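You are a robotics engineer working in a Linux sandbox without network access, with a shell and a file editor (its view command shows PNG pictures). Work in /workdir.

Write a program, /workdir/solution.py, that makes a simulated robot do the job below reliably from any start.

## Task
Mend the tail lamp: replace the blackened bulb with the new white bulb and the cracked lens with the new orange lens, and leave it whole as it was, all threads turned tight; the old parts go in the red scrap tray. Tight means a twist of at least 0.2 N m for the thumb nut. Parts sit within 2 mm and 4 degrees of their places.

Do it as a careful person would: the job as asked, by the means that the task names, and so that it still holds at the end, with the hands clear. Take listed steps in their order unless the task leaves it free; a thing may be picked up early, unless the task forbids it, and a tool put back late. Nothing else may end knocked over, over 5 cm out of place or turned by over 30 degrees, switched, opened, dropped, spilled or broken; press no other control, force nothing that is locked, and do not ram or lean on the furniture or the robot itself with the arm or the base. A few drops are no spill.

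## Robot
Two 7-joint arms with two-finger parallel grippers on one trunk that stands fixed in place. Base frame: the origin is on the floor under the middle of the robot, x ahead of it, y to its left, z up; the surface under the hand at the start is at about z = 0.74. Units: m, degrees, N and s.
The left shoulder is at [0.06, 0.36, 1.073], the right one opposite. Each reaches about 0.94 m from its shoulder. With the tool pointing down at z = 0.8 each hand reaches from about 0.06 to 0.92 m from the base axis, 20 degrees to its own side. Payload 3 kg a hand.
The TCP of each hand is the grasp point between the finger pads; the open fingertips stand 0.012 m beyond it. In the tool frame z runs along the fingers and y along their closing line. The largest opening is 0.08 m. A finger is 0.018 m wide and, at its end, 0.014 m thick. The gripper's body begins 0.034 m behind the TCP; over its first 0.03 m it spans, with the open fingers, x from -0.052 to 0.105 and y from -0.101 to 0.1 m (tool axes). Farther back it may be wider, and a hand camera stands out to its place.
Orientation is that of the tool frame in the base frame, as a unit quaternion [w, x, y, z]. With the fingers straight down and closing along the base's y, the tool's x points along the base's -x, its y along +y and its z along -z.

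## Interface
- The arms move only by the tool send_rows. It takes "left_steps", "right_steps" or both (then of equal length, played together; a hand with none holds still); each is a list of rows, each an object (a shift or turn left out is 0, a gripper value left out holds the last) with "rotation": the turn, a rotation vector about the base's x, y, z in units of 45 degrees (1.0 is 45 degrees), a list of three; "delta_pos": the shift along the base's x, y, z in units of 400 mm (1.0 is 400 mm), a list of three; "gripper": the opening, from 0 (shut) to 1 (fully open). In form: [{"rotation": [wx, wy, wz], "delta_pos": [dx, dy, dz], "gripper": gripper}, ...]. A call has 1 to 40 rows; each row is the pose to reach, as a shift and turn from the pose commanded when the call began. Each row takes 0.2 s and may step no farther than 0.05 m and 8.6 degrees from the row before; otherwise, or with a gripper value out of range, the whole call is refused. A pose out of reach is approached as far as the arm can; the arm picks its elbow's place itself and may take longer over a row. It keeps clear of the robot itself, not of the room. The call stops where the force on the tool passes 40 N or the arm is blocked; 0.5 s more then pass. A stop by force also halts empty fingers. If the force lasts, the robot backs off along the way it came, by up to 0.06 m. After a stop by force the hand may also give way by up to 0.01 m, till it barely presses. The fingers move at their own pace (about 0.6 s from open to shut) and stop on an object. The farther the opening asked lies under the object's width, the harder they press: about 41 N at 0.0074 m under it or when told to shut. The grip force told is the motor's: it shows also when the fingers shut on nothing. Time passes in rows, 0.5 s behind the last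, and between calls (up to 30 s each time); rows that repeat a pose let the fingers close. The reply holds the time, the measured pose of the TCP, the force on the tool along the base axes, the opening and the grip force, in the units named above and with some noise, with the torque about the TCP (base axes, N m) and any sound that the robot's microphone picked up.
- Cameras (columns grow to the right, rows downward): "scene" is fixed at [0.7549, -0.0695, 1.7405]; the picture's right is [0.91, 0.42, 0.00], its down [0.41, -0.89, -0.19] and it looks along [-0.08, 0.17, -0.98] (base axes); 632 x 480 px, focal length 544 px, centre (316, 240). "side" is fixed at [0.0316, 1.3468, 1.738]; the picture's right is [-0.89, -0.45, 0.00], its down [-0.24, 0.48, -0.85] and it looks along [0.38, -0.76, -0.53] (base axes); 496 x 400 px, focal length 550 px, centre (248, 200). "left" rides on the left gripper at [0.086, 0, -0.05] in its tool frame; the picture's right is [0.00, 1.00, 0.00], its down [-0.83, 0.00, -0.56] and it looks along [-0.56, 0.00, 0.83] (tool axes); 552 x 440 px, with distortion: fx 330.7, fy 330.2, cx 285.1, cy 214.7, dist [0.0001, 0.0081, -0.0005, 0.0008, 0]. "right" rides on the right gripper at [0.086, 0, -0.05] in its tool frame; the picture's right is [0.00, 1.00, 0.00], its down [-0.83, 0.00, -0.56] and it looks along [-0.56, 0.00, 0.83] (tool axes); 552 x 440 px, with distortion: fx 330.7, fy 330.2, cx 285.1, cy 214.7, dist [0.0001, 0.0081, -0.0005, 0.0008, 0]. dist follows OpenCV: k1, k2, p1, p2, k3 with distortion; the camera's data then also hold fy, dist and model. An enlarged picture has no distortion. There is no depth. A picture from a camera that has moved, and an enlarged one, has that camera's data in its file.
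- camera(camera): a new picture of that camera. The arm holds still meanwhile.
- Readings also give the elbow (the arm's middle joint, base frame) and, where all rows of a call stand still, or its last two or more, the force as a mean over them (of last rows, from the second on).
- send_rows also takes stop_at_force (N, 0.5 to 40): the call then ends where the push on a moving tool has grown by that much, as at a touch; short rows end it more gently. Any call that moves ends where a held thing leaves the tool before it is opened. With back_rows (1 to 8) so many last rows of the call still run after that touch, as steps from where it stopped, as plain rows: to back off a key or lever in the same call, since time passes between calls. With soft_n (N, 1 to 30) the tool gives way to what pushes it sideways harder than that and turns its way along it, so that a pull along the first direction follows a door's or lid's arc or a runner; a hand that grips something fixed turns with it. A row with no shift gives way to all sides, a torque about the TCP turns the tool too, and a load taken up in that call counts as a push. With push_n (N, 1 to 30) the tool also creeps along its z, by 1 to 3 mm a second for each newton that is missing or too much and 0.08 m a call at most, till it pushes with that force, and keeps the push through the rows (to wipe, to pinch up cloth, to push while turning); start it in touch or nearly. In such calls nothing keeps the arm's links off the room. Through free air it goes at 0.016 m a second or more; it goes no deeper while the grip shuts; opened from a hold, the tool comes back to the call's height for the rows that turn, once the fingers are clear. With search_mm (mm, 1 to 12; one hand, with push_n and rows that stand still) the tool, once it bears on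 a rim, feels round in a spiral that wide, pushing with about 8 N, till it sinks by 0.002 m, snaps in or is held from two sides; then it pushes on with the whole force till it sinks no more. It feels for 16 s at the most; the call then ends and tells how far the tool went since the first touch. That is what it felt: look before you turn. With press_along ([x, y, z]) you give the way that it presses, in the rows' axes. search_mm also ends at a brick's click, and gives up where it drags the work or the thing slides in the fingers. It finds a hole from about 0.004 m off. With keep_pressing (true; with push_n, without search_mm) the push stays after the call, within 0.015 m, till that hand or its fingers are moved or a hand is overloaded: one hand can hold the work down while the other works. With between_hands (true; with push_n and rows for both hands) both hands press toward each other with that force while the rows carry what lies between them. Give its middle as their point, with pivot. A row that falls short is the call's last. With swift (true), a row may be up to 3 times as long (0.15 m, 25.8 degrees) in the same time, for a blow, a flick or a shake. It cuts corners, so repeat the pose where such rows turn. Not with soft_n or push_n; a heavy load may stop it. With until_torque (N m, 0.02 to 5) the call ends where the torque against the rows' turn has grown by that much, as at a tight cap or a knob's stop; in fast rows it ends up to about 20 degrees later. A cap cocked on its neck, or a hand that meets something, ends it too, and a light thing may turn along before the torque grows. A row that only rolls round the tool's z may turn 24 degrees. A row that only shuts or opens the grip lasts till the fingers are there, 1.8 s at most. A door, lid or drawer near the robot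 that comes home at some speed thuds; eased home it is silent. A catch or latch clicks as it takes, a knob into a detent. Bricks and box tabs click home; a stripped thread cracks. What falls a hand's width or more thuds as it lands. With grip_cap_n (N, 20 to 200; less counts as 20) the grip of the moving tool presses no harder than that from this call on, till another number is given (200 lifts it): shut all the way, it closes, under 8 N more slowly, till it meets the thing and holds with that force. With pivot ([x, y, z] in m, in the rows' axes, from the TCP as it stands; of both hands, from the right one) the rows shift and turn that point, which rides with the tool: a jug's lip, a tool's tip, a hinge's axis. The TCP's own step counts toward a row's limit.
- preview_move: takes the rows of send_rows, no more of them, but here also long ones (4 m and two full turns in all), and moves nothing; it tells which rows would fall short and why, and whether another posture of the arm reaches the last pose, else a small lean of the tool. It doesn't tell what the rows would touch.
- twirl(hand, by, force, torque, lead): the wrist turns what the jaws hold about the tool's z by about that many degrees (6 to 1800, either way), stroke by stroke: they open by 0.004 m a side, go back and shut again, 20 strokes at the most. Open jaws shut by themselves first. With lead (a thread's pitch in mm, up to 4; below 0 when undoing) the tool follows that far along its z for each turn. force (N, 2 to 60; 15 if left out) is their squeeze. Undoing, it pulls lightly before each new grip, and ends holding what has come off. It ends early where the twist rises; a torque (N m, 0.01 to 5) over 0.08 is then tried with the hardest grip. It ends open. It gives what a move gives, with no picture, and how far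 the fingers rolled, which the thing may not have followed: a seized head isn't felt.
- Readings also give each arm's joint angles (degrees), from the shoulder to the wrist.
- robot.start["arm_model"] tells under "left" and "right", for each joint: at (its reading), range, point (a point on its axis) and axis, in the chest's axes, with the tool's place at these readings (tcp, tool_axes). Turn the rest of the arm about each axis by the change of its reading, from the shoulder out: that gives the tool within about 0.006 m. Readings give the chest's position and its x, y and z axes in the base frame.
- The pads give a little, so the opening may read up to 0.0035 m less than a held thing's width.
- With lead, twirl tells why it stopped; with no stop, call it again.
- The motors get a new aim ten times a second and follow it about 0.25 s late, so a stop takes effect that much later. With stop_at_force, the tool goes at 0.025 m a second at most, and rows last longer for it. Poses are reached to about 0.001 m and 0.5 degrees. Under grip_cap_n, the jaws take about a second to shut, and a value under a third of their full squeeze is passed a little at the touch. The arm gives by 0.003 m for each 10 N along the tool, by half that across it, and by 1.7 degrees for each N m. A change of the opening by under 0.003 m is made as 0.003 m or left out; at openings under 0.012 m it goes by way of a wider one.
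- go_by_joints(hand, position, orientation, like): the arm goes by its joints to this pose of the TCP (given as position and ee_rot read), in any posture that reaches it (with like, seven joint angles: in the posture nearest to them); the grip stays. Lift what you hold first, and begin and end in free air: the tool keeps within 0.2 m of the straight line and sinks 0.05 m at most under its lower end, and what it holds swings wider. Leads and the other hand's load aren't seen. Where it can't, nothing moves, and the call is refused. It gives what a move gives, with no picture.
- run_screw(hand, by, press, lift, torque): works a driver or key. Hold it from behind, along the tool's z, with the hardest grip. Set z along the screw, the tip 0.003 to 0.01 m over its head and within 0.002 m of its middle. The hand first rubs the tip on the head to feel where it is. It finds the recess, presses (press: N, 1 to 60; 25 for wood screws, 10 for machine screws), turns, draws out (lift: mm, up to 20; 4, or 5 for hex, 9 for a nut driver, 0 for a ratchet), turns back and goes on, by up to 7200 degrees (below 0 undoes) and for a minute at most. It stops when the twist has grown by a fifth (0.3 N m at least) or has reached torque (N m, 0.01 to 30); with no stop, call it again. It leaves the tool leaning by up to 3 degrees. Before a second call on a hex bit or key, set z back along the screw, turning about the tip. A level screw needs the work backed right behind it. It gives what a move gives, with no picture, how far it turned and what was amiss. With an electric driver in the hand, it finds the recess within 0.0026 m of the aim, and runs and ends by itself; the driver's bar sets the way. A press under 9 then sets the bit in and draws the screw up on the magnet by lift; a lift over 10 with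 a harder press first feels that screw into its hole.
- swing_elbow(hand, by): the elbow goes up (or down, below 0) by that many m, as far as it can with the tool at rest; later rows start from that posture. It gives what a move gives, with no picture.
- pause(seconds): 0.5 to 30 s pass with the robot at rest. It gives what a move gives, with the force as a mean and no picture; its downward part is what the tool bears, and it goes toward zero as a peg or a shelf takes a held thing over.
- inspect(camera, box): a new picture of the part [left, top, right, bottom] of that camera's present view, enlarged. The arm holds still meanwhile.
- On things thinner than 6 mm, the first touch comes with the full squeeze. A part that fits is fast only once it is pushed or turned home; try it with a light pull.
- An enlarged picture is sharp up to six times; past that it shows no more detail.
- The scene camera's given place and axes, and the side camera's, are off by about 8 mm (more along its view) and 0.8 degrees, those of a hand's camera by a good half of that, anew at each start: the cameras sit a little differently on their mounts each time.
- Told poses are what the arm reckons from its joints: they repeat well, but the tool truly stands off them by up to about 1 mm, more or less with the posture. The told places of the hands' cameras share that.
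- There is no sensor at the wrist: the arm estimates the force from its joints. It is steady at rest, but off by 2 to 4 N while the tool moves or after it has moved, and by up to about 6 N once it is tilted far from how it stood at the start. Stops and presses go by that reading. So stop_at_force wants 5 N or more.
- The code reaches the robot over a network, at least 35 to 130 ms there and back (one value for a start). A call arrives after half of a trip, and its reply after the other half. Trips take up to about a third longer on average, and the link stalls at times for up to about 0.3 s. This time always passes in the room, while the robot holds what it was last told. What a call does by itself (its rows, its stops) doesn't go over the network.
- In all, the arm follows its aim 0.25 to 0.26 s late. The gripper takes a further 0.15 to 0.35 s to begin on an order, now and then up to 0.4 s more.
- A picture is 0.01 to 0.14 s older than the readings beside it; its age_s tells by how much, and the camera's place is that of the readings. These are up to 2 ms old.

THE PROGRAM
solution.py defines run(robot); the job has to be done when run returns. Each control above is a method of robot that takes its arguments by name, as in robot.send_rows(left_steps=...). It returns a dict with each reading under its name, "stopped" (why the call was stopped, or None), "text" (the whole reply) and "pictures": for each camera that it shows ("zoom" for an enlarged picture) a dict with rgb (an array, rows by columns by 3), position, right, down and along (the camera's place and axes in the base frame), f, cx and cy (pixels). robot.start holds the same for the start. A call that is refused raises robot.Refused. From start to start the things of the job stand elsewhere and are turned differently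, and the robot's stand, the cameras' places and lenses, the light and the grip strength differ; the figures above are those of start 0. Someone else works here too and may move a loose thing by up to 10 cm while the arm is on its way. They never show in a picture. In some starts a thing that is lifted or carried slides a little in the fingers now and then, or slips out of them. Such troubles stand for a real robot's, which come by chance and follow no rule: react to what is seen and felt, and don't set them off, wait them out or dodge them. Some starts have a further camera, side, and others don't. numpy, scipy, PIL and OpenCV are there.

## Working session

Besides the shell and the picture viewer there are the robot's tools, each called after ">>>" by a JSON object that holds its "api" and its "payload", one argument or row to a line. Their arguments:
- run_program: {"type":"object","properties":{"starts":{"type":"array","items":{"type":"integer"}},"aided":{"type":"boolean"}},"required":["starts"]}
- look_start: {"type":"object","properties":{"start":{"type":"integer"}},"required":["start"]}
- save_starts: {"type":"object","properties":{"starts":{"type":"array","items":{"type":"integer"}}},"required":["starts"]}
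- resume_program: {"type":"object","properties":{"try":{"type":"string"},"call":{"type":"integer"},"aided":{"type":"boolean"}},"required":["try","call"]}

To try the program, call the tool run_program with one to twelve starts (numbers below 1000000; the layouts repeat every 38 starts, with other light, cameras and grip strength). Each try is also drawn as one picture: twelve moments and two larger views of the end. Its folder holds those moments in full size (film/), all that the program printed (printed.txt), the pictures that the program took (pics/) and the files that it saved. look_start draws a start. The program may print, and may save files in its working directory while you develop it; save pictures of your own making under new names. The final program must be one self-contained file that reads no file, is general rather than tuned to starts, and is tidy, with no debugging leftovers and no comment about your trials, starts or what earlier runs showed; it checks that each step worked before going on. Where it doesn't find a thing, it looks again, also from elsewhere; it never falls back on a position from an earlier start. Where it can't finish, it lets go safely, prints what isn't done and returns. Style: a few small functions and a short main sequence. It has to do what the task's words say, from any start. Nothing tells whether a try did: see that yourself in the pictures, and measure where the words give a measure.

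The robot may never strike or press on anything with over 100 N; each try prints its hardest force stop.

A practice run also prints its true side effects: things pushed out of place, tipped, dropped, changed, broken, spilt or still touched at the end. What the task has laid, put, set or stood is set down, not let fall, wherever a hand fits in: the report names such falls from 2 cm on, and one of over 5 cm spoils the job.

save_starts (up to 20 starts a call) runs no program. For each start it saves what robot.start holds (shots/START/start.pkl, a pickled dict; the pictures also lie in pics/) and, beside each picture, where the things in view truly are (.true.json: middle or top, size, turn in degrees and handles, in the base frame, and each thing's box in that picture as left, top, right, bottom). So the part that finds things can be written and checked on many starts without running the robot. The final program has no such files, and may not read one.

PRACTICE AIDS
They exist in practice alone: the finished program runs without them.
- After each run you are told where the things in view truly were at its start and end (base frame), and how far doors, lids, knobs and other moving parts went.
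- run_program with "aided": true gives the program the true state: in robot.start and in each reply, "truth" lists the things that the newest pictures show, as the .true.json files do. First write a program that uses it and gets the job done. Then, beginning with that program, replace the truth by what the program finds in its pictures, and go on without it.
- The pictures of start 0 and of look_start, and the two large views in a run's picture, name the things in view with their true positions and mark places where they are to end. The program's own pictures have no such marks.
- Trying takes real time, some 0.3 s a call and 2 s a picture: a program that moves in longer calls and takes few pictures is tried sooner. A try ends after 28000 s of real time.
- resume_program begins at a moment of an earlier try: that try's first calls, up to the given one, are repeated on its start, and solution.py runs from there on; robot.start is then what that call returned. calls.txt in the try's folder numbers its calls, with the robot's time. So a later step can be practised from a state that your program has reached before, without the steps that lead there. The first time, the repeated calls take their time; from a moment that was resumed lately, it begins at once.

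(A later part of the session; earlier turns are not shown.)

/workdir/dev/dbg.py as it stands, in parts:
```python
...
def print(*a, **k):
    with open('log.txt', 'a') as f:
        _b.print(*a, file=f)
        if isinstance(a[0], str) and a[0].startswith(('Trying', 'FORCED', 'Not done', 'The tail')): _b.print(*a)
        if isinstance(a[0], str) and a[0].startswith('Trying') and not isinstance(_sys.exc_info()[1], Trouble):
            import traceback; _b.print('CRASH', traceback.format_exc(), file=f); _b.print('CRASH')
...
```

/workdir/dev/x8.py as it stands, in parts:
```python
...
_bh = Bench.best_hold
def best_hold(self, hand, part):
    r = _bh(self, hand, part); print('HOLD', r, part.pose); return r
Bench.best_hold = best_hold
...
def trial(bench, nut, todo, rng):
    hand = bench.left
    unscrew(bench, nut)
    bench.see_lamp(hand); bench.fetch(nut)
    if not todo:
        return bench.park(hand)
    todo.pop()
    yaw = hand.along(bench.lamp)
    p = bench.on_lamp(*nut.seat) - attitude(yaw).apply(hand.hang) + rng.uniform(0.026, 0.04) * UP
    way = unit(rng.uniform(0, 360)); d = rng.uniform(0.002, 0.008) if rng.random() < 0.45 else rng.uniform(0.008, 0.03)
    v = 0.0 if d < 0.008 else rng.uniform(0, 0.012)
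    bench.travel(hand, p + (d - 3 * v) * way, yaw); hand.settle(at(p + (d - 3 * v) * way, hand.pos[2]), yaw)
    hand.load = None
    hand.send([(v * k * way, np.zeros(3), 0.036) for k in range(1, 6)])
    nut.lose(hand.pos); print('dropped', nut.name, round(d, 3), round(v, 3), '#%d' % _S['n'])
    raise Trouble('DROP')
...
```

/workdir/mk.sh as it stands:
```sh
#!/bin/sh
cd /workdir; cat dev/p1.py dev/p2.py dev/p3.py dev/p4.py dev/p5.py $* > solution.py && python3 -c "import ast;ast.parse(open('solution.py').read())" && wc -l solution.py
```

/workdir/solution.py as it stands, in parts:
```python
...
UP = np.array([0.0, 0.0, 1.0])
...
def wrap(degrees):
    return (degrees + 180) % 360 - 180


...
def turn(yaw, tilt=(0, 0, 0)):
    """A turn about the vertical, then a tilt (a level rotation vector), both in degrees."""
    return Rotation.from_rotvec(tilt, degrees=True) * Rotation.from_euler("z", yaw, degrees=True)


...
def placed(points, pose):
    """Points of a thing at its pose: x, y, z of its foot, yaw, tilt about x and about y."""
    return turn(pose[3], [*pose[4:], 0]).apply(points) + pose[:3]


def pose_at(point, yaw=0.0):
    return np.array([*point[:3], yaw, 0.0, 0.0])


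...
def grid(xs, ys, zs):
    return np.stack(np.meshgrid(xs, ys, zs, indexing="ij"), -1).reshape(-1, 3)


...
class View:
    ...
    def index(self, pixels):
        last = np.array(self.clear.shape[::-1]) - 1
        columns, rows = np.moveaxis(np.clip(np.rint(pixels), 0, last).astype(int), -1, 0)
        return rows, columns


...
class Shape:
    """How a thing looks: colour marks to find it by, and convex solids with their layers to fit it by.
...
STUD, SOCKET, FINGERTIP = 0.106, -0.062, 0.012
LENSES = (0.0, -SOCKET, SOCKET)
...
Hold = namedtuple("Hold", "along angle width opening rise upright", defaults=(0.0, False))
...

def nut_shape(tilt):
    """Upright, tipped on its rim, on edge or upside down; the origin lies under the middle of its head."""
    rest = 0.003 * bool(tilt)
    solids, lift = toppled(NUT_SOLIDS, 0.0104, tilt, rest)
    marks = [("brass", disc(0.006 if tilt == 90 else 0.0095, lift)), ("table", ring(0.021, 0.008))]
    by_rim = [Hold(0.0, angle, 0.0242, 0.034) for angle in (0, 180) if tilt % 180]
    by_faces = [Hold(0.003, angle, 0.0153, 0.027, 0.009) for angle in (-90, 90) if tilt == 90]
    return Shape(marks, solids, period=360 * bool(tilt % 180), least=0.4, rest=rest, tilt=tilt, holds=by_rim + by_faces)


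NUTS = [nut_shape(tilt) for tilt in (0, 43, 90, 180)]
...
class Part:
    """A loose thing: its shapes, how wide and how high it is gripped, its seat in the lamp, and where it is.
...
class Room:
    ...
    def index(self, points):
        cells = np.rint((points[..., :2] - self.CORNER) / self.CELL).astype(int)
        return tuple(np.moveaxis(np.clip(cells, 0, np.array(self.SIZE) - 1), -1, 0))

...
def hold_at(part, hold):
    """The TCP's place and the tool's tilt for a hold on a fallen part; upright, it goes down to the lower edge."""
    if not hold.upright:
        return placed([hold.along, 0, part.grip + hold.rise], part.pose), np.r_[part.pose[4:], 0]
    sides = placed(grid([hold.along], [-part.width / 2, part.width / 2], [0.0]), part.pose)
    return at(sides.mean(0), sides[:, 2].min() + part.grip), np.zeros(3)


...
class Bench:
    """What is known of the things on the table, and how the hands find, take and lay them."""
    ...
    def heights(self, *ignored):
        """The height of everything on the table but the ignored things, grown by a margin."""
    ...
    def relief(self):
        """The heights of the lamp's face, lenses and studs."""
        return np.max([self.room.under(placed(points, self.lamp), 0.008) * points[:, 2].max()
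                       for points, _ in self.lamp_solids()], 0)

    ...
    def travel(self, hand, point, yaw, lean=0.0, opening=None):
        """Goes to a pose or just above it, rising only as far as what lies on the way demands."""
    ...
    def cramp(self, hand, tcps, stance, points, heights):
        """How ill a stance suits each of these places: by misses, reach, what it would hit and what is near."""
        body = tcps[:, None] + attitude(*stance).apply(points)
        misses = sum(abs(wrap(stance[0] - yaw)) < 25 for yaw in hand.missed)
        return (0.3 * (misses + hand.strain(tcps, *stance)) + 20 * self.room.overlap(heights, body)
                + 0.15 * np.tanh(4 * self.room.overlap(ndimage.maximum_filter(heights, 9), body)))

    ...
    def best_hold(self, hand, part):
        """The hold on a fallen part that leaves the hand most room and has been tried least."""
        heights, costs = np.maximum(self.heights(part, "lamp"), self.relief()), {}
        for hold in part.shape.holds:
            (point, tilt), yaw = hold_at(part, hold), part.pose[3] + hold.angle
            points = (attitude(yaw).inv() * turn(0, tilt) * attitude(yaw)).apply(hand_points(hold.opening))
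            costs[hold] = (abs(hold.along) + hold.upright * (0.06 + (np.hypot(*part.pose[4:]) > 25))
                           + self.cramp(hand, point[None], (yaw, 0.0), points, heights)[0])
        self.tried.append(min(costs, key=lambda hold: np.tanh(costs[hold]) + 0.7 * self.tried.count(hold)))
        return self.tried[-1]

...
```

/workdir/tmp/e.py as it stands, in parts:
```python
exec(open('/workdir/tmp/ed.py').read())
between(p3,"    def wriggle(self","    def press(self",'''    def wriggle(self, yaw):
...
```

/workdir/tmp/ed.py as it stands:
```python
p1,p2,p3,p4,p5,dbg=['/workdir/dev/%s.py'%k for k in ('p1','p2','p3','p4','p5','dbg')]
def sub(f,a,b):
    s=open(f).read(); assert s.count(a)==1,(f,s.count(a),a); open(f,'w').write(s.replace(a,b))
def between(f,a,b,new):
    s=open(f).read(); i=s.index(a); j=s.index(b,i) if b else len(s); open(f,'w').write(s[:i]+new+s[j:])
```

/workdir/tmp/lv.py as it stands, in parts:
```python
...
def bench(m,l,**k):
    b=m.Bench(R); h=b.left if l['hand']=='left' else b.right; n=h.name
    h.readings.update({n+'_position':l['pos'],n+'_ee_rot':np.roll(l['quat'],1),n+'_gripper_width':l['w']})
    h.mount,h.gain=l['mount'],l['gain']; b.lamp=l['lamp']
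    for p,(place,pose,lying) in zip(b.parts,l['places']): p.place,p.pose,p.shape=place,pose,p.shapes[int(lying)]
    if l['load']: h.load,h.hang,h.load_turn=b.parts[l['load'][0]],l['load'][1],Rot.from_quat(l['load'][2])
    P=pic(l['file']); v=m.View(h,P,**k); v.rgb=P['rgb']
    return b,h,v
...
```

```bash
cd /workdir && diff clean_v4.py clean_v5.py
```

```text
1a2
> from collections import namedtuple
4c5
< from itertools import product
---
> from itertools import cycle, product
166a168,171
>     def cast(self, points, level):
>         """Where the lines of sight through these points meet a level."""
>         return self.place + (points - self.place) * (level - self.place[2]) / (points[:, 2:] - self.place[2])
> 
193c198,199
<     origin over the table; tilt is how far it has tipped over, with its lower end toward its yaw."""
---
>     origin over the table; tilt is how far it has tipped over, with its lower end toward its yaw. Holds are the
>     ways to take it where it has fallen among other things."""
201a208
>     holds: list = ()
215,216c222,223
< def find(views, shape, near=None, radius=0.13, floor=TABLE, taken=()):
<     """The pose at which the shape's marks best match the pictures, away from places that are taken; or None."""
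---
> def find(views, shape, near=None, radius=0.13, floor=TABLE, free=lambda spots: True):
>     """The pose on a free spot at which the shape's marks best match the pictures; or None."""
220c227
<     spots = away_from(spots[share(views, colour, spots[:, None] + points[::7]) > 0], taken, 0.018)
---
>     spots = spots[(share(views, colour, spots[:, None] + points[::7]) > 0) & free(spots)]
319,320c326,327
<         tries = [fit(views, shape.solids, pose_at(pose, yaw), [0.006, 0.006, 0, 20, 0, 0], reaches=(24, 16, 8, 5, 3, 2))
<                  for yaw in range(0, 360, 30)]
---
>         tries = [fit(views, shape.solids, pose_at(pose, yaw), [0.006, 0.006, 0, 20, 0, 0], reaches=(*wide, 8, 5, 3, 2))
>                  for yaw, wide in zip(range(0, 360, 15), cycle([(24, 16), (12,)]))]
347a355
> Hold = namedtuple("Hold", "along angle width opening rise upright", defaults=(0.0, False))
383c391,393
<     return Shape(marks, solids, period=360 * bool(tilt % 180), least=0.4, rest=rest, tilt=tilt)
---
>     by_rim = [Hold(0.0, angle, 0.0242, 0.034) for angle in (0, 180) if tilt % 180]
>     by_faces = [Hold(0.003, angle, 0.0153, 0.027, 0.009) for angle in (-90, 90) if tilt == 90]
>     return Shape(marks, solids, period=360 * bool(tilt % 180), least=0.4, rest=rest, tilt=tilt, holds=by_rim + by_faces)
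387a398,400
> BY_SIDES = [Hold(x, angle, 0.0565, 0.075, upright=upright)
>             for x, angle, upright in product((0.0, -0.05, 0.05), (0, 180), (False, True))]
> BY_WEBS = [Hold(x, angle, 0.016, 0.044) for x, angle in product((-0.031, 0.031), (-90, 90))]
392c405
<               180, least=0.25, sure=0.75)
---
>               180, least=0.25, sure=0.75, holds=BY_SIDES + BY_WEBS)
716,719d728
< # Holds on the bezel, by its sides or by a web between its holes:
< # place along it, angle to it, width, opening, and whether the tool stays upright.
< BEZEL_HOLDS = [*product((0.0, -0.05, 0.05), (0, 180), [0.0565], [0.075], (False, True)),
<                *product((-0.031, 0.031), (-90, 90), [0.016], [0.044], [False])]
722,726c731,735
< def hold_at(part, x, upright):
<     """The TCP's place and the tool's tilt for a hold on the fallen bezel; upright, it goes down to the lower edge."""
<     if not upright:
<         return placed([x, 0, part.grip], part.pose), np.r_[part.pose[4:], 0]
<     sides = placed(grid([x], [-part.width / 2, part.width / 2], [0.0]), part.pose)
---
> def hold_at(part, hold):
>     """The TCP's place and the tool's tilt for a hold on a fallen part; upright, it goes down to the lower edge."""
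>     if not hold.upright:
>         return placed([hold.along, 0, part.grip + hold.rise], part.pose), np.r_[part.pose[4:], 0]
>     sides = placed(grid([hold.along], [-part.width / 2, part.width / 2], [0.0]), part.pose)
752c761,762
<         self.old_parts, self.bulbs = (self.old_lens, self.old_bulb), (self.old_bulb, self.new_bulb)
---
>         self.lenses, self.bulbs = (self.old_lens, self.new_lens), (self.old_bulb, self.new_bulb)
>         self.old_parts = (self.old_lens, self.old_bulb)
770c780
<         lenses = [0, -SOCKET] + [SOCKET] * ("lamp" in (self.old_lens.place, self.new_lens.place))
---
>         lenses = [0, -SOCKET] + [SOCKET] * any(lens.place == "lamp" for lens in self.lenses)
779c789
<             if len(lenses) == 2 and "lamp" in (self.old_bulb.place, self.new_bulb.place):
---
>             if len(lenses) == 2 and any(bulb.place == "lamp" for bulb in self.bulbs):
904a915,924
>     def vacancy(self, views, part):
>         """Tells of spots whether the part could be seen there: not on another part, nor behind the lamp."""
>         room, solids = self.room, [(placed(points, self.lamp), layer) for points, layer in self.lamp_solids()]
>         taken = np.all([np.any([room.under(np.vstack([points, view.cast(points, TABLE + part.grip)]), 0.003 * layer)
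>                                 for points, layer in solids], 0) for view in views], 0)
>         for other in set(self.parts) - {part, self.bezel} if part is not self.bezel else ():
>             if other.place == "table" and other.pose is not None:
>                 taken |= room.under(other.outline(), 0.005 * (other not in self.lenses))
>         return lambda spots: ~taken[room.index(spots)]
> 
907,909c927
<         best, pose, shape = 0.0, None, None
<         taken = [other.pose for other in self.parts
<                  if other is not part and other.place == "table" and other.pose is not None]
---
>         best, pose, shape, free = 0.0, None, None, self.vacancy(views, part)
911c929
<             rough = find(views, candidate, near, radius, taken=taken)
---
>             rough = find(views, candidate, near, radius, free=free)
914c932
<                 if matched > max(best + 0.03, candidate.sure):
---
>                 if matched > max(best + 0.03, candidate.sure) and free(fine):
952,955c970,972
<     def search_lamp(self, part):
<         """Looks from two sides for a round part that has fallen on the lamp; returns the best match and its pose."""
<         hand, shape, lowest, best = self.left, part.shapes[0], self.seat_of(part)[2], (0.0, None)
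<         filled = [other.seat[0] for other in (*self.nuts, self.old_lens, self.new_lens) if other.place == "lamp"]
---
>     def perches(self, part):
>         """The places near a fallen part's last one where it may lie on the lamp: on its face, or capping a lens."""
>         filled = [other.seat[0] for other in (*self.nuts, *self.lenses) if other.place == "lamp"]
957,958c974,981
<         spots = placed(away_from(face, [(x, 0) for x in (0, -SOCKET, *filled)], 0.024), self.lamp)
<         spots, (colour, marks) = spots[apart(spots.T, part.pose) < 0.11], shape.round_marks[0]
---
>         caps = grid(LENSES[:2] if part in self.lenses else [], [0.0], [LENS_TOP - 0.008])
>         spots = placed(np.vstack([away_from(face, [(x, 0) for x in (*LENSES[:2], *filled)], 0.024), caps]), self.lamp)
>         return spots[apart(spots.T, part.pose) < 0.11]
> 
>     def search_lamp(self, part):
>         """Looks from two sides for a round part that has fallen on the lamp; returns its match, pose and shape."""
>         hand, shape, lowest, spots = self.left, part.shapes[0], self.seat_of(part)[2], self.perches(part)
>         (colour, marks), best = shape.round_marks[0], (0.0, None, shape)
966c989
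<                 best = score, np.r_[at(pose, max(pose[2], lowest)), pose[3:]]
---
>                 best = score, np.r_[at(pose, max(pose[2], lowest)), pose[3:]], shape
970a994,996
>         for shape in part.shapes[1:] if best[0] and part in self.nuts else ():
>             pose, matched = best_fit(views, shape, pose_at(at(best[1], lowest + shape.rest)))
>             best = (matched, pose, shape) if matched > max(best[0] + 0.1, 0.7) else best
985,986c1011,1012
<         """Looks from two sides for the bezel, however it lies; returns the best match and its pose."""
<         hand, slack, best = self.left, [0.01, 0.01, 0.01, 6, 8, 8], (0.0, None)
---
>         """Looks from two sides for the bezel, however it lies; returns its match, pose and shape."""
>         hand, slack, best = self.left, [0.01, 0.01, 0.01, 6, 8, 8], (0.0, None, BEZEL)
991c1017
<                 best = (matched, pose) if matched > best[0] and seen is views else best
---
>                 best = (matched, pose, BEZEL) if matched > best[0] and seen is views else best
1216c1242
<         """The hold on the fallen bezel that leaves the hand most room and has been tried least."""
---
>         """The hold on a fallen part that leaves the hand most room and has been tried least."""
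1218,1222c1244,1247
<         for hold in BEZEL_HOLDS:
<             x, angle, _, opening, upright = hold
<             (point, tilt), yaw = hold_at(part, x, upright), part.pose[3] + angle
<             points = (attitude(yaw).inv() * turn(0, tilt) * attitude(yaw)).apply(hand_points(opening))
<             costs[hold] = (abs(x) + upright * (0.06 + (np.hypot(*part.pose[4:]) > 25))
---
>         for hold in part.shape.holds:
>             (point, tilt), yaw = hold_at(part, hold), part.pose[3] + hold.angle
>             points = (attitude(yaw).inv() * turn(0, tilt) * attitude(yaw)).apply(hand_points(hold.opening))
>             costs[hold] = (abs(hold.along) + hold.upright * (0.06 + (np.hypot(*part.pose[4:]) > 25))
1228,1230c1253,1255
<         """Takes the fallen bezel as it lies, and turns it level as it rises."""
<         x, angle, width, opening, upright = self.best_hold(hand, part)
<         (point, tilt), yaw = hold_at(part, x, upright), part.pose[3] + angle
---
>         """Takes a fallen part as it lies, and turns it level as it rises."""
>         hold = self.best_hold(hand, part)
>         (point, tilt), yaw = hold_at(part, hold), part.pose[3] + hold.angle
1232c1257
<         self.travel(hand, over, yaw, opening=opening)
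---
>         self.travel(hand, over, yaw, opening=hold.opening)
1237c1262
<         hand.clasp(part.name, width, 200)
---
>         hand.clasp(part.name, hold.width, 200)
1241,1242c1266,1268
<         part.pose = pose_at(hand.pos - turn(part.pose[3]).apply([x, 0, part.grip]), part.pose[3])
<         hand.carry(part, (yaw, 0.0), width)
---
>         part.pose = pose_at(placed([-hold.along, 0, -part.grip - hold.rise], pose_at(hand.pos, part.pose[3])),
>                             part.pose[3])
>         hand.carry(part, (yaw, 0.0), hold.width)
1247c1273
<         (self.pick_askew if part is self.bezel and part.place == "astray" else self.pick)(hand, part)
---
>         (self.pick_askew if part.place == "astray" and part.shape.holds else self.pick)(hand, part)
1254c1280
<         score, pose = search(part)
---
>         score, pose, shape = search(part)
1263c1289
<         part.place, part.pose, part.shape = "astray", pose, part.shapes[0]
---
>         part.place, part.pose, part.shape = "astray", pose, shape
```

```bash
cd /workdir && ls runs/069_start4003 runs/069_start4003/pics | head -30; ls runs/069_start4003/pics | wc -l; ls tmp | head -100
```

```text
runs/069_start4003:
calls.txt
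film
film.png
pics
printed.txt
solution.py

runs/069_start4003/pics:
000_left.json
000_left.png
000_right.json
000_right.png
000_scene.json
000_scene.png
000_side.json
000_side.png
005_left.json
005_left.png
007_left.json
007_left.png
009_left.json
009_left.png
015_right.json
015_right.png
017_right.json
017_right.png
020_right.json
020_right.png
022_right.json
162
a1.py
a2.py
a3.py
a4.py
a5.py
a6.py
a7.py
a8.py
all.txt
ba.py
best.py
c1.py
c2.py
ds.py
e.py
e1.py
e30.py
e31.py
e32.py
e33.py
e34.py
e35.py
ed.py
ed_a.py
ed_b.py
ed_c.py
flip.py
geo.py
lay.py
lg.sh
lose.py
lv.py
m.png
m0.png
m12.png
m24.png
m36.png
mont.py
o9_0.txt
o9_1.txt
o9_12.txt
o9_3.txt
o9_4.txt
off.py
opt.py
pl.py
probe.py
reg.pkl
res.py
roll.png
s.png
sl.txt
solution_debug_044.py
st1.py
t1.py
t10.py
t2.py
t3.py
t4.py
t5.py
t6.py
t7.py
t8.py
t9.py
t_all.py
t_askew.py
t_e.py
t_fp.py
t_fp2.py
t_fp3.py
t_lens.py
t_lens2.py
t_roll.py
t_roll2.py
t_sl.py
t_tp.py
t_v.py
t_x.py
top.py
tr.py
v.png
v2.png
v61.py
```

```bash
cd /workdir && python3 - <<'E'
exec(open('/workdir/tmp/ed.py').read())
sub(p4, '''        """Tells of spots whether the part could be seen there: not on another part, nor behind the lamp."""
        room, solids''', '''        """Tells of spots whether the part could be seen there: a small one not on another, nor behind the lamp."""
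        if part in (self.tray, self.bezel):
            return lambda spots: True
        room, solids''')
sub(p4, "for other in set(self.parts) - {part, self.bezel} if part is not self.bezel else ():", "for other in set(self.parts) - {part, self.bezel}:")
E
./mk.sh && cp solution.py clean_v6.py; grep -n "dropped" runs/068_start2289/log.txt; awk 'NR>=190' runs/068_start2289/log.txt | grep -v "grip<\|back_off" | cut -c1-200 | head -80
```

```text
1627 solution.py
62:dropped thumb nut 0.013 0.004 #91
175:dropped thumb nut 0.028 0.01 #203
239:dropped thumb nut 0.024 0.009 #267
 431.5    plan set_down [0.5725 0.3684 0.7665] -120.3 0.0
 437.2 #221 l go<set_down<park [0.5729 0.3674 0.7746] [-120.5    0.1] F [-0.5, 0.1, -0.8] Tz 0.09 w 0.0145 j3 25  
 439.1 #222 l shift<touch_down<feel_for [0.5723 0.3681 0.766 ] [-120.5    0.1] F [-0.4, -0.5, 0.0] Tz 0.02 w 0.0145 j3 24 stopped in row 7 (left hand): the force on the tool changed by as much 
 444.3 #226    fit track lamp [0.6081 0.1174 0.74  ] [-442.2    0.     0. ] m 0.83 moved [-0.2  0.   0. ] ('ERR', [-0.9, 0.4], 0.766, -82.0, 0) 
 444.3    plan reach_for [0.5698 0.3696 0.7575] -30.3 25.0
 447.5 #228    fit measure thumb nut [0.5718 0.3703 0.74  ] [0. 0. 0.] m 0.40 moved [-2.5  0.7  0. ] ('ERR', [-1.2, 1.3], 0.752, -121.0, 90) 
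 447.5 #228    fit measure thumb nut [0.571  0.3706 0.743 ] [147.1   0.    0. ] m 0.43 moved [ 1.2 -2.   0. ] ('ERR', [-2.0, 1.6], 0.752, -121.0, 90) 
 447.5 #228    fit measure thumb nut [0.5697 0.3714 0.743 ] [329.9   0.    0. ] m 0.94 moved [-4.1  2.7  0. ] ('ERR', [-3.3, 2.4], 0.752, -121.0, 90) 
 447.5 #228    fit measure thumb nut [0.5765 0.3681 0.743 ] [0. 0. 0.] m 0.46 moved [ 3.6 -1.6  0. ] ('ERR', [3.5, -0.9], 0.752, -121.0, 90) 
 455.0 #232 l go<lower<reach_for [0.5693 0.3712 0.7596] [-30.1  25. ] F [1.2, 0.6, 0.1] Tz 0.02 w 0.042 j3 26  
 459.1 #235 l shift<pick<fetch [0.57   0.3715 0.7825] [-30.   24.6] F [-0.5, 1.8, -1.1] Tz -0.12 w 0.0232 j3 29  
 459.1    plan set_down [0.5599 0.4049 0.7519] -135 -55.0
 465.9 #237 l go<set_down<park [0.5592 0.4047 0.7592] [-135.   -54.6] F [1.3, 2.0, -1.5] Tz 0.13 w 0.0232 j3 9  
 467.5 #238 l shift<touch_down<feel_for [0.5599 0.4046 0.756 ] [-135.4  -54.5] F [1.3, 1.6, -1.9] Tz 0.15 w 0.0232 j3 9 stopped in row 5 (left hand): the force on the tool changed by as much 
 468.7 #239 l shift<touch_down<feel_for [0.5597 0.4048 0.756 ] [-135.4  -54.5] F [0.8, 1.7, 2.4] Tz 0.1 w 0.0232 j3 9 stopped in row 3 (left hand): the force on the tool changed by as much 
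 471.4    plan reach_for [0.5699 0.4149 0.7545] -442.2 0
 474.4 #243    fit measure thumb nut [0.561  0.4084 0.74  ] [0. 0. 0.] m 0.93 moved [-1.4  2.5  0. ] ('ERR', [-1.0, 1.4], 0.747, 112.0, 0) 
 474.4 #243    fit measure thumb nut [0.5615 0.4106 0.743 ] [290.8   0.    0. ] m 0.57 moved [0.6 1.8 0. ] ('ERR', [-0.5, 3.6], 0.747, 112.0, 0) 
 474.4 #243    fit measure thumb nut [0.5613 0.4016 0.743 ] [272.7   0.    0. ] m 0.40 moved [ 1.  -6.7  0. ] ('ERR', [-0.7, -5.4], 0.747, 112.0, 0) 
 474.4 #243    fit measure thumb nut [0.5612 0.4048 0.743 ] [0. 0. 0.] m 0.49 moved [ 0.3 -4.1  0. ] ('ERR', [-0.8, -2.2], 0.747, 112.0, 0) 
 474.4    plan reach_for [0.561  0.4084 0.7545] -442.2 0
 476.0 #245    fit measure thumb nut [0.5612 0.4081 0.74  ] [0. 0. 0.] m 0.89 moved [-1.3  2.6  0. ] ('ERR', [-0.8, 1.1], 0.747, 112.0, 0) 
 476.0 #245    fit measure thumb nut [0.561  0.4098 0.743 ] [282.2   0.    0. ] m 0.71 moved [-0.   1.4  0. ] ('ERR', [-1.0, 2.8], 0.747, 112.0, 0) 
 476.0 #245    fit measure thumb nut [0.5607 0.4102 0.743 ] [107.1   0.    0. ] m 0.50 moved [-0.3  3.   0. ] ('ERR', [-1.3, 3.2], 0.747, 112.0, 0) 
 476.0 #245    fit measure thumb nut [0.562  0.4046 0.743 ] [0. 0. 0.] m 0.49 moved [-0.5 -2.4  0. ] ('ERR', [0.0, -2.4], 0.747, 112.0, 0) 
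 481.9 #249 l go<lower<reach_for [0.5607 0.4083 0.7554] [-82.    0.1] F [-0.4, 2.0, 1.2] Tz 0.25 w 0.0423 j3 20  
 485.8 #252 l shift<pick<fetch [0.5613 0.4083 0.7803] [-82.    0.1] F [-1.1, 0.3, 0.6] Tz -0.03 w 0.0241 j3 23  
 485.8    plan set_down [0.555  0.4149 0.7548] -442.2 0
 489.1 #254 l go<set_down<park [0.5555 0.4151 0.7626] [-82.5   0.2] F [1.0, 1.4, 1.3] Tz 0.08 w 0.0241 j3 21  
 491.0 #255 l shift<touch_down<feel_for [0.5557 0.4155 0.7544] [-82.5   0.1] F [1.2, 0.0, 0.4] Tz 0.18 w 0.0241 j3 20 stopped in row 6 (left hand): the force on the tool changed by as much 
=====  493.8 #257 trial ['thumb nut', [1], Generator(PCG64) at 0x7F2501BA4580]
 496.6 #259    fit track lamp [0.6082 0.1173 0.74  ] [-442.2    0.     0. ] m 0.83 moved [ 0.1 -0.1  0. ] ('ERR', [-0.8, 0.3], 0.766, -82.0, 0) 
 496.6    plan reach_for [0.5557 0.4156 0.7545] -442.2 0
 499.4 #261    fit measure thumb nut [0.5553 0.4162 0.74  ] [0. 0. 0.] m 0.90 moved [-0.4  2.8  0. ] ('ERR', [-0.7, 1.2], 0.747, 112.0, 0) 
 499.4 #261    fit measure thumb nut [0.555  0.4179 0.743 ] [278.   0.   0.] m 0.70 moved [0.3 1.3 0. ] ('ERR', [-1.0, 2.9], 0.747, 112.0, 0) 
 499.4 #261    fit measure thumb nut [0.555  0.4184 0.743 ] [101.4   0.    0. ] m 0.49 moved [-0.7 -0.2  0. ] ('ERR', [-1.0, 3.4], 0.747, 112.0, 0) 
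 499.4 #261    fit measure thumb nut [0.5562 0.4126 0.743 ] [0. 0. 0.] m 0.44 moved [0.5 0.  0. ] ('ERR', [0.2, -2.4], 0.747, 112.0, 0) 
 502.7 #262 l go<lower<reach_for [0.5553 0.4162 0.7556] [-82.7  -0.1] F [0.5, -0.5, -0.7] Tz 0.11 w 0.042 j3 19  
 506.4 #265 l shift<pick<fetch [0.5548 0.4171 0.7799] [-81.7  -0.1] F [-0.3, 0.8, -0.3] Tz -0.11 w 0.0244 j3 22  
 511.7 #267 l trial<attempt<attempt [0.6594 0.0346 0.8319] [-82.5   0.4] F [1.2, -0.1, 0.4] Tz -0.01 w 0.0362 j3 28  
dropped thumb nut 0.024 0.009 #267
 Trying to trial: DROP
SEARCHED search_lamp thumb nut 0.0 None true [0.607, -0.058, 0.752] -88.0 90 #274 shape 0 LOC [173. -25.  12.]
 527.9 #278    fit measure thumb nut [ 0.6077 -0.0543  0.74  ] [0. 0. 0.] m 0.41 moved [1.3 3.1 0. ] ('ERR', [0.7, 3.7], 0.752, -88.0, 90) 
 527.9 #278    fit measure thumb nut [ 0.6048 -0.059   0.743 ] [177.3   0.    0. ] m 0.66 moved [-0.1 -3.1  0. ] ('ERR', [-2.2, -1.0], 0.752, -88.0, 90) 
 527.9 #278    fit measure thumb nut [ 0.6037 -0.0589  0.743 ] [1.6 0.  0. ] m 1.00 moved [-2.7 -4.5  0. ] ('ERR', [-3.3, -0.9], 0.752, -88.0, 90) 
 527.9 #278    fit measure thumb nut [ 0.6084 -0.0594  0.743 ] [0. 0. 0.] m 0.43 moved [ 0.5 -2.   0. ] ('ERR', [1.4, -1.4], 0.752, -88.0, 90) 
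 537.0 #282    fit track lamp [0.6081 0.1175 0.74  ] [-442.2    0.     0. ] m 0.84 moved [-0.1  0.2  0. ] ('ERR', [-0.9, 0.5], 0.766, -82.0, 0) 
 537.0    plan reach_for [ 0.6037 -0.0589  0.7575] 1.6 25.0
 541.0 #284    fit measure thumb nut [ 0.6039 -0.0574  0.74  ] [0. 0. 0.] m 0.40 moved [-2.8 -1.5  0. ] ('ERR', [-3.1, 0.6], 0.752, -88.0, 90) 
 541.0 #284    fit measure thumb nut [ 0.6035 -0.0577  0.743 ] [356.4   0.    0. ] m 0.49 moved [-0.2 -1.8  0. ] ('ERR', [-3.5, 0.3], 0.752, -88.0, 90) 
 541.0 #284    fit measure thumb nut [ 0.6027 -0.0575  0.743 ] [2.4 0.  0. ] m 0.95 moved [-4.6 -3.4  0. ] ('ERR', [-4.3, 0.5], 0.752, -88.0, 90) 
 541.0 #284    fit measure thumb nut [ 0.6098 -0.0577  0.743 ] [0. 0. 0.] m 0.39 moved [ 1.6 -1.8  0. ] ('ERR', [2.8, 0.3], 0.752, -88.0, 90) 
 547.8 #288 l go<lower<reach_for [ 0.6031 -0.057   0.7805] [ 2.4 24.8] F [1.3, 1.4, 1.3] Tz 0.16 w 0.0418 j3 -15 stopped in row 6 (left hand): the force on the tool changed by as much 
 Trying to trial: the hand met something on its way to the thumb nut
 554.8 #293    fit track lamp [0.6083 0.1179 0.74  ] [-442.    0.    0.] m 0.82 moved [0.2 0.4 0. ] ('ERR', [-0.7, 0.9], 0.766, -82.0, 0) 
 554.8    plan reach_for [ 0.6027 -0.0575  0.7575] 2.4 25.0
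 558.0 #295    fit measure thumb nut [ 0.6026 -0.0578  0.74  ] [0. 0. 0.] m 0.39 moved [-1.6 -3.3  0. ] ('ERR', [-4.4, 0.2], 0.752, -88.0, 90) 
 558.0 #295    fit measure thumb nut [ 0.6023 -0.0579  0.743 ] [3.2 0.  0. ] m 0.53 moved [ 1.1 -1.9  0. ] ('ERR', [-4.7, 0.1], 0.752, -88.0, 90) 
 558.0 #295    fit measure thumb nut [ 0.6016 -0.0579  0.743 ] [2. 0. 0.] m 0.95 moved [-4.1 -3.4  0. ] ('ERR', [-5.4, 0.1], 0.752, -88.0, 90) 
 558.0 #295    fit measure thumb nut [ 0.6079 -0.0581  0.743 ] [0. 0. 0.] m 0.34 moved [ 2.2 -0.6  0. ] ('ERR', [0.9, -0.1], 0.752, -88.0, 90) 
 563.9 #298 l go<lower<reach_for [ 0.6013 -0.0587  0.7795] [ 2.  25.4] F [0.9, 0.9, -1.6] Tz 0.04 w 0.042 j3 -9 stopped in row 7 (left hand): the force on the tool changed by as much 
 Trying to trial: the hand met something on its way to the thumb nut
 570.3 #303    fit track lamp [0.6079 0.1173 0.74  ] [-442.1    0.     0. ] m 0.85 moved [-0.4 -0.6  0. ] ('ERR', [-1.1, 0.3], 0.766, -82.0, 0) 
 570.3    plan slide_lamp [0.6079 0.1173 0.7715] -442.1 0.0
 571.9 #305    fit track lamp [0.6084 0.1174 0.74  ] [-442.1    0.     0. ] m 0.85 moved [0.5 0.1 0. ] ('ERR', [-0.6, 0.4], 0.766, -82.0, 0) 
 577.5 #309 l go<lower<slide_lamp [0.6084 0.1171 0.7727] [-81.6   0.3] F [0.2, 0.3, -0.3] Tz 0.13 w 0.08 j3 28  
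 582.6 #312 l go<slide_lamp<make_room [0.6076 0.16   0.7717] [-82.5   0.1] F [0.8, -5.6, -0.6] Tz -0.04 w 0.0638 j3 28  
 586.8 #316    fit track lamp [0.6073 0.1602 0.74  ] [-82.4   0.    0. ] m 0.84 moved [-0.3  0.2  0. ] ('ERR', [-0.7, 1.2], 0.766, -83.0, 0) 
 586.8    plan reach_for [ 0.6016 -0.0579  0.7575] 2.0 25.0
 590.1 #318    fit measure thumb nut [ 0.6028 -0.0584  0.74  ] [0. 0. 0.] m 0.45 moved [-1.8 -2.   0. ] ('ERR', [-4.2, -0.4], 0.752, -88.0, 90) 
 590.1 #318    fit measure thumb nut [ 0.6019 -0.0585  0.743 ] [0.8 0.  0. ] m 0.52 moved [ 0.4 -0.6  0. ] ('ERR', [-5.1, -0.5], 0.752, -88.0, 90) 
 590.1 #318    fit measure thumb nut [ 0.6012 -0.0584  0.743 ] [2.3 0.  0. ] m 0.94 moved [-4.9 -3.6  0. ] ('ERR', [-5.8, -0.4], 0.752, -88.0, 90) 
 590.1 #318    fit measure thumb nut [ 0.6083 -0.0586  0.743 ] [0. 0. 0.] m 0.45 moved [ 2.3 -2.3  0. ] ('ERR', [1.3, -0.6], 0.752, -88.0, 90) 
 596.5 #322 l go<lower<reach_for [ 0.6011 -0.0589  0.7792] [ 2.4 25.2] F [-0.4, 0.2, 0.2] Tz -0.1 w 0.0418 j3 -4 stopped in row 6 (left hand): the force on the tool changed by as much 
 Trying to trial: the hand met something on its way to the thumb nut
   work pose [  0.6073   0.1602   0.74   -82.4281   0.       0.    ] -> [  0.5923   0.1302   0.74   -82.       0.       0.    ]
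 599.8    plan reach_for [0.4909 0.2484 0.765 ] -32.4 0
 602.9 #327    fit measure new lens [0.491  0.2492 0.74  ] [0. 0. 0.] m 0.84 moved [0.6 0.8 0. ] ('ERR', [-1.0, 1.2], 0.76, -142.0, 0) 
 602.9 #327    fit measure new lens [0.4819 0.2551 0.74  ] [-24.9   0.    0. ] m 0.38 moved [-8.5  6.7  0. ] ('ERR', [-10.1, 7.1], 0.76, -142.0, 0) 
```

```bash
cd /workdir && cat > tmp/feas.py <<'E'
import numpy as np
from itertools import product
def unit(a): return np.array([np.cos(np.radians(a)),np.sin(np.radians(a))])
def gap(p,ang,s,op):
    X,Y=unit(ang),unit(ang+90); best=99
    for c,r in (((-106,0),2.8),((-62,0),22.0)):
        d=np.array(c)-p-s*X; x,y=abs(d@X),abs(d@Y)
        best=min(best,np.hypot(max(x-9,0),max(abs(y-op/2-7.5)-7.5,0))-r)
    return best
for op,ss in ((31,(0,)),(31,(0,4,-4)),(31,(0,4,-4,7,-7))):
    print(op,ss)
    for y in range(0,28,3):
        row=''
        for x in range(-120,-78,3):
            p=np.array([x,y],float)
            if np.hypot(x+106,y)<15.4 or np.hypot(x+62,y)<34.6: row+='    .'; continue
            row+='%5.1f'%max(gap(p,a,s,op) for a in range(0,180,10) for s in ss)
        print('%3d'%y,row)
E
python3 tmp/feas.py; grep -h "SEARCHED" runs/068*/log.txt | grep -v "0.0 None" | awk '{print}' | sed 's/.*true/true/' | awk '!s[$1$2$3]++' | head -40
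```

```text
31 (0,)
  0     .    .    .    .    .    .    .    .    .    .    .    .    .    .
  3     .    .    .    .    .    .    .    .    .    .    .    .    .    .
  6     .    .    .    .    .    .    .    .    .    .    .    .    .    .
  9  13.8    .    .    .    .    .    .    .    .    .    .    .    .    .
 12  15.2 13.7    .    .    .    .    .    .  0.8    .    .    .    .    .
 15  15.6 14.4 11.4  8.4    .    .  2.0 -0.8 -0.1    .    .    .    .    .
 18  17.3 14.3 11.3  9.2  7.6  5.5  2.7  0.3 -0.6  0.0    .    .    .    .
 21  17.7 15.3 13.4 11.7  9.4  6.8  4.5  2.9  1.4  0.0  0.2    .    .    .
 24  19.5 17.6 15.9 13.5 11.0  8.8  7.0  5.5  4.0  2.5  1.1  0.1    .    .
 27  21.8 20.0 17.6 15.2 13.0 11.1  9.6  8.1  6.6  5.1  3.9  3.0  2.2    .
31 (0, 4, -4)
  0     .    .    .    .    .    .    .    .    .    .    .    .    .    .
  3     .    .    .    .    .    .    .    .    .    .    .    .    .    .
  6     .    .    .    .    .    .    .    .    .    .    .    .    .    .
  9  15.9    .    .    .    .    .    .    .    .    .    .    .    .    .
 12  17.6 15.8    .    .    .    .    .    .  2.6    .    .    .    .    .
 15  18.4 16.9 13.9 10.9    .    .  4.7  2.1  0.2    .    .    .    .    .
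 18  20.2 17.3 15.0 13.2 11.4  8.8  6.3  4.3  2.8  1.3    .    .    .    .
 21  21.2 19.2 17.4 15.5 12.9 10.5  8.5  6.9  5.4  3.9  2.4    .    .    .
 24  23.4 21.6 19.6 17.1 14.8 12.7 11.0  9.5  8.0  6.5  5.1  4.1    .    .
 27  25.8 23.7 21.3 19.0 16.9 15.1 13.6 12.1 10.6  9.1  7.9  6.9  6.2    .
31 (0, 4, -4, 7, -7)
  0     .    .    .    .    .    .    .    .    .    .    .    .    .    .
  3     .    .    .    .    .    .    .    .    .    .    .    .    .    .
  6     .    .    .    .    .    .    .    .    .    .    .    .    .    .
  9  17.9    .    .    .    .    .    .    .    .    .    .    .    .    .
 12  19.7 17.7    .    .    .    .    .    .  3.8    .    .    .    .    .
 15  20.6 19.1 16.1 13.8    .    .  7.3  4.9  3.2    .    .    .    .    .
 18  22.6 19.9 18.0 16.2 14.0 11.4  9.2  7.3  5.8  4.3    .    .    .    .
 21  24.1 22.2 20.4 18.1 15.7 13.4 11.5  9.9  8.4  6.9  5.4    .    .    .
 24  26.4 24.6 22.3 19.9 17.7 15.7 14.0 12.5 11.0  9.5  8.1  7.1    .    .
 27  28.8 26.4 24.1 21.9 19.9 18.1 16.6 15.1 13.6 12.1 10.9  9.9  9.2    .
true [0.537, 0.245, 0.79] -101.0 90 #409 shape 90 LOC [-111.  -18.   50.]
true [0.572, 0.226, 0.79] -125.0 90 #544 shape 90 LOC [-92.  18.  50.]
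true [0.73, 0.078, 0.788] -72.0 43 #141 shape 43 LOC [-102.   11.   48.]
true [0.729, 0.078, 0.789] -72.0 43 #164 shape 43 LOC [-101.   10.   49.]
true [0.729, 0.077, 0.789] -72.0 43 #177 shape 43 LOC [-100.   11.   49.]
true [0.728, 0.077, 0.788] -72.0 43 #190 shape 43 LOC [-100.   10.   48.]
true [0.729, 0.076, 0.789] -72.0 43 #203 shape 43 LOC [-100.   11.   49.]
true [0.608, 0.018, 0.79] -121.0 90 #210 shape 90 LOC [ 98. -14.  50.]
true [0.605, -0.035, 0.786] 140.0 0 #483 shape 0 LOC [ 95. -12.  46.]
true [0.603, -0.036, 0.786] 126.0 0 #499 shape 0 LOC [ 97. -14.  46.]
true [0.673, -0.017, 0.786] 0.0 0 #639 shape 0 LOC [110. -17.  46.]
true [0.671, -0.018, 0.786] -3.0 0 #653 shape 0 LOC [110. -19.  46.]
true [0.582, 0.203, 0.79] -159.0 90 #180 shape 90 LOC [-88. -16.  50.]
true [0.583, 0.203, 0.79] -159.0 90 #231 shape 90 LOC [-88. -15.  50.]
true [0.697, 0.079, 0.786] 87.0 0 #219 shape 0 LOC [-93. -21.  46.]
true [0.696, 0.079, 0.786] 87.0 0 #238 shape 0 LOC [-93. -22.  46.]
true [0.633, -0.105, 0.79] -115.0 90 #100 shape 90 LOC [106. -20.  50.]
true [0.695, -0.182, 0.747] -166.0 0 #267 shape 0 LOC [162.  62.   7.]
true [0.68, 0.144, 0.786] -128.0 0 #353 shape 0 LOC [-93.  18.  46.]
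```

```bash
cd /workdir && cp -r dev dev_070 && python3 - <<'E'
exec(open('/workdir/tmp/ed.py').read())
sub(p3, '''Hold = namedtuple("Hold", "along angle width opening rise upright", defaults=(0.0, False))''',
        '''Hold = namedtuple("Hold", "offset angle width opening cost upright", defaults=[False])''')
sub(p3, '''def nut_shape(tilt):''', '''def nut_holds(tilt):
    """By its rim, or on edge also by its faces; the less askew and the nearer the pads' middle, the better."""
    for angle, aside in product(range(0, 360, 10), 0.003 * np.arange(-2, 3)):
        askew, offset, cost = abs(wrap(2 * angle)) / 2 * bool(tilt % 180), aside * unit(angle), (75 * aside) ** 2
        if askew <= 20:
            yield Hold(tuple(offset), angle, 0.0242, 0.033, cost + (askew / 45) ** 2)
        elif askew >= 80 and tilt == 90:
            yield Hold(tuple(1.5 * offset + [0.003, 0, 0.009]), angle, 0.0153, 0.027, cost + (2 - askew / 45) ** 2)


def nut_shape(tilt):''')
sub(p3, '''    by_rim = [Hold(0.0, angle, 0.0242, 0.034) for angle in (0, 180) if tilt % 180]
    by_faces = [Hold(0.003, angle, 0.0153, 0.027, 0.009) for angle in (-90, 90) if tilt == 90]
    return Shape(marks, solids, period=360 * bool(tilt % 180), least=0.4, rest=rest, tilt=tilt, holds=by_rim + by_faces)''',
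'''    return Shape(marks, solids, (), 360 * bool(tilt % 180), least=0.4, rest=rest, tilt=tilt, holds=[*nut_holds(tilt)])''')
sub(p3, '''BY_SIDES = [Hold(x, angle, 0.0565, 0.075, upright=upright)''', '''BY_SIDES = [Hold((x, 0, 0), angle, 0.0565, 0.075, abs(x) + 0.06 * upright, upright)''')
sub(p3, '''BY_WEBS = [Hold(x, angle, 0.016, 0.044) for''', '''BY_WEBS = [Hold((x, 0, 0), angle, 0.016, 0.044, abs(x)) for''')
sub(p4, '''placed([hold.along, 0, part.grip + hold.rise], part.pose)''', '''placed(part.grip * UP + hold.offset, part.pose)''')
sub(p4, '''grid([hold.along], [-part.width / 2, part.width / 2], [0.0])''', '''grid(hold.offset[:1], [-part.width / 2, part.width / 2], [0.0])''')
sub(p4, '''        heights, costs = np.maximum(self.heights(part, "lamp"), self.relief()), {}''', '''        heights, costs = np.maximum(self.heights(part, "lamp"), self.relief() * (part is self.bezel)), {}''')
sub(p4, '''            costs[hold] = (abs(hold.along) + hold.upright * (0.06 + (np.hypot(*part.pose[4:]) > 25))
                           + self.cramp(hand, point[None], (yaw, 0.0), points, heights)[0])
''', '''            costs[hold] = (hold.cost + hold.upright * (np.hypot(*part.pose[4:]) > 25)
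                           + (part in self.nuts) * np.exp(-self.leeway(point, yaw, hold.opening) / 0.003)
                           + self.cramp(hand, point[None], (yaw, 0.0), points, heights)[0])
''')
sub(p4, '''    def best_hold(self, hand, part):''', '''    def leeway(self, point, yaw, opening):
        """How far upright fingers at this place keep from the lamp's lenses and studs."""
        posts = turn(-yaw).apply(placed(grid([*LENSES, -STUD, STUD], [0.0], [0.0]), self.lamp) - point)
        gaps = np.maximum(abs(abs(posts[:, :2]) - [0, opening / 2 + 0.007]) - [0.009, 0.007], 0)
        return (np.hypot(*gaps.T) - np.repeat([0.022, 0.003], [3, 2])).min()

    def best_hold(self, hand, part):''')
sub(p4, '''        part.pose = pose_at(placed([-hold.along, 0, -part.grip - hold.rise], pose_at(hand.pos, part.pose[3])),
                            part.pose[3])
''', '''        part.pose = pose_at(hand.pos - turn(part.pose[3]).apply(part.grip * UP + hold.offset), part.pose[3])
''')
E
sed -i "s/print('HOLD', r, part.pose); return r/print('HOLD', np.round(r.offset, 4), r[1:], part.pose, 'leeway %.1f' % (1000 * self.leeway(hold_at(part, r)[0], part.pose[3] + r.angle, r.opening))); return r/" dev/x8.py
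./mk.sh; awk 'length>120' solution.py
for s in 2286 2298 2301 2310 2283 2292 2295; do echo $s; grep -h "SEARCHED" runs/068_start$s/log.txt | grep -v None | tail -1 | cut -c1-200; grep "fit track" runs/068_start$s/log.txt | tail -1 | cut -c1-100; done
```

```text
1641 solution.py
2286
SEARCHED search_lamp thumb nut 0.81 [  0.7307   0.0744   0.781  138.6586   0.       0.    ] true [0.729, 0.076, 0.789] -72.0 43 #203 shape 43 LOC [-100.   11.   49.]
 265.5 #122    fit track lamp [ 0.6778 -0.0101  0.74  ] [-474.4    0.     0. ] m 0.84 moved [ 0.  -0
2298
SEARCHED search_lamp thumb nut 0.82 [  0.58     0.2055   0.781  290.8745   0.       0.    ] true [0.583, 0.203, 0.79] -159.0 90 #241 shape 90 LOC [-88. -15.  50.]
 314.6 #159    fit track lamp [0.5973 0.1148 0.74  ] [-450.5    0.     0. ] m 0.85 moved [-0.1 -0.1 
2301
SEARCHED search_lamp thumb nut 0.85 [   0.696     0.0789    0.7786 -474.8987   -0.143     0.098 ] true [0.697, 0.079, 0.786] 87.0 0 #268 shape 0 LOC [-93. -21.  46.]
 397.8 #198    fit track lamp [ 0.6767 -0.0144  0.74  ] [-474.9    0.     0. ] m 0.82 moved [-0.3  0
2310
SEARCHED search_lamp thumb nut 0.91 [   0.6793    0.143     0.7782 -105.5241    0.5152    0.0392] true [0.68, 0.144, 0.786] -128.0 0 #409 shape 0 LOC [-93.  18.  46.]
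 553.4 #332    fit track lamp [0.6373 0.0595 0.74  ] [-105.5    0.     0. ] m 0.76 moved [-0.   0.8 
2283
SEARCHED search_lamp thumb nut 0.84 [  0.5737   0.223    0.781  143.8876   0.       0.    ] true [0.572, 0.226, 0.79] -125.0 90 #544 shape 90 LOC [-92.  18.  50.]
1032.2 #612    fit track lamp [0.5527 0.1337 0.74  ] [269.1   0.    0. ] m 0.88 moved [-0.2 -0.2  0.
2292
SEARCHED search_lamp thumb nut 0.8 [   0.602    -0.0356    0.7781 -106.7028   -0.6339    0.3047] true [0.603, -0.036, 0.786] 126.0 0 #499 shape 0 LOC [ 97. -14.  46.]
1189.6 #705    fit track lamp [0.6391 0.0506 0.74  ] [-109.5    0.     0. ] m 0.81 moved [ 0.5 -0.4 
2295
SEARCHED search_lamp thumb nut 0.92 [  0.67    -0.0186   0.7783 -67.0293  -0.4388   0.1288] true [0.671, -0.018, 0.786] -3.0 0 #653 shape 0 LOC [110. -19.  46.]
1483.0 #881    fit track lamp [0.6374 0.1017 0.74  ] [-66.8   0.    0. ] m 0.85 moved [ 0.2 -0.   0.
```

```bash
cd /workdir && python3 - <<'E'
s=open('dev/x8.py').read()
a=s.index("    way = unit(rng"); b=s.index("    bench.travel(hand, p +")
s=s[:a]+'''    off = turn(bench.lamp[3]).apply([-np.sign(nut.seat[0]) * rng.uniform(0.002, 0.022), rng.choice([-1, 1]) * rng.uniform(0.006, 0.018), 0])
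    d = np.linalg.norm(off); way = off / d; v = 0.0
'''+s[b:]
s=s.replace("rng.uniform(0.026, 0.04)","rng.uniform(0.024, 0.028)")
open('dev/x9.py','w').write(s)
E
cat > tmp/t_h.py <<'E'
import sys; sys.path.insert(0,'/workdir')
from solution import *
import time
b=Bench.__new__(Bench)
for lamp,pose,sh in (([0.6778,-0.0101,0.74,-474.4,0,0],[0.7323,0.0768,0.781,140.7,0,0],1),([0.5973,0.1148,0.74,-450.5,0,0],[0.58,0.2055,0.781,290.9,0,0],2),
   ([0.6767,-0.0144,0.74,-474.9,0,0],[0.696,0.0789,0.7786,-474.9,0,0],0),([0.6373,0.0595,0.74,-105.5,0,0],[0.6793,0.143,0.7782,-105.5,0,0],0),([0.5527,0.1337,0.74,269.1,0,0],[0.5737,0.223,0.781,143.9,0,0],2)):
    b.lamp=np.array(lamp); p=Part('n',NUTS,0.0242,0.0145); p.pose=np.array(pose); p.shape=NUTS[sh]
    r=[(h.cost+np.exp(-(l:=b.leeway(hold_at(p,h)[0],p.pose[3]+h.angle,h.opening))/0.003),l*1000,h) for h in p.shape.holds]
    r.sort(key=lambda x:x[0]); print(len(r))
    for c,l,h in r[:6:2]: print('  %.2f %.1f'%(c,l),np.round(h.offset,4),h[1:4])
E
python3 tmp/t_h.py; ./mk.sh dev/dbg.py dev/x9.py
```

```text
50
  7.33 -5.8 [-0.0056 -0.0021 -0.    ] (20, 0.0242, 0.033)
  16.49 -8.4 [-0.0028 -0.001  -0.    ] (20, 0.0242, 0.033)
  20.60 -9.0 [ 0.0056 -0.0021 -0.    ] (160, 0.0242, 0.033)
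80
  1.20 -0.4 [-0.  0.  0.] (170, 0.0242, 0.033)
  1.25 0.0 [-0.0028  0.001  -0.    ] (340, 0.0242, 0.033)
  1.55 -1.2 [0.003 0.    0.   ] (0, 0.0242, 0.033)
180
  0.33 6.2 [-0.003  -0.0052 -0.    ] (60, 0.0242, 0.033)
  0.34 6.0 [-0.0021 -0.0056 -0.    ] (70, 0.0242, 0.033)
  0.39 3.2 [-0.0015 -0.0026 -0.    ] (60, 0.0242, 0.033)
180
  0.63 2.6 [-0.003   0.0052  0.    ] (120, 0.0242, 0.033)
  0.68 2.2 [-0.0021  0.0056  0.    ] (110, 0.0242, 0.033)
  1.21 -0.4 [-0.0015  0.0026  0.    ] (120, 0.0242, 0.033)
80
  1.72 -1.2 [ 0.0014 -0.0089  0.009 ] (260, 0.0153, 0.027)
  1.77 -1.5 [0.0022 0.0044 0.009 ] (100, 0.0153, 0.027)
  2.72 -3.0 [0.003 0.    0.009] (90, 0.0153, 0.027)
1796 solution.py
```

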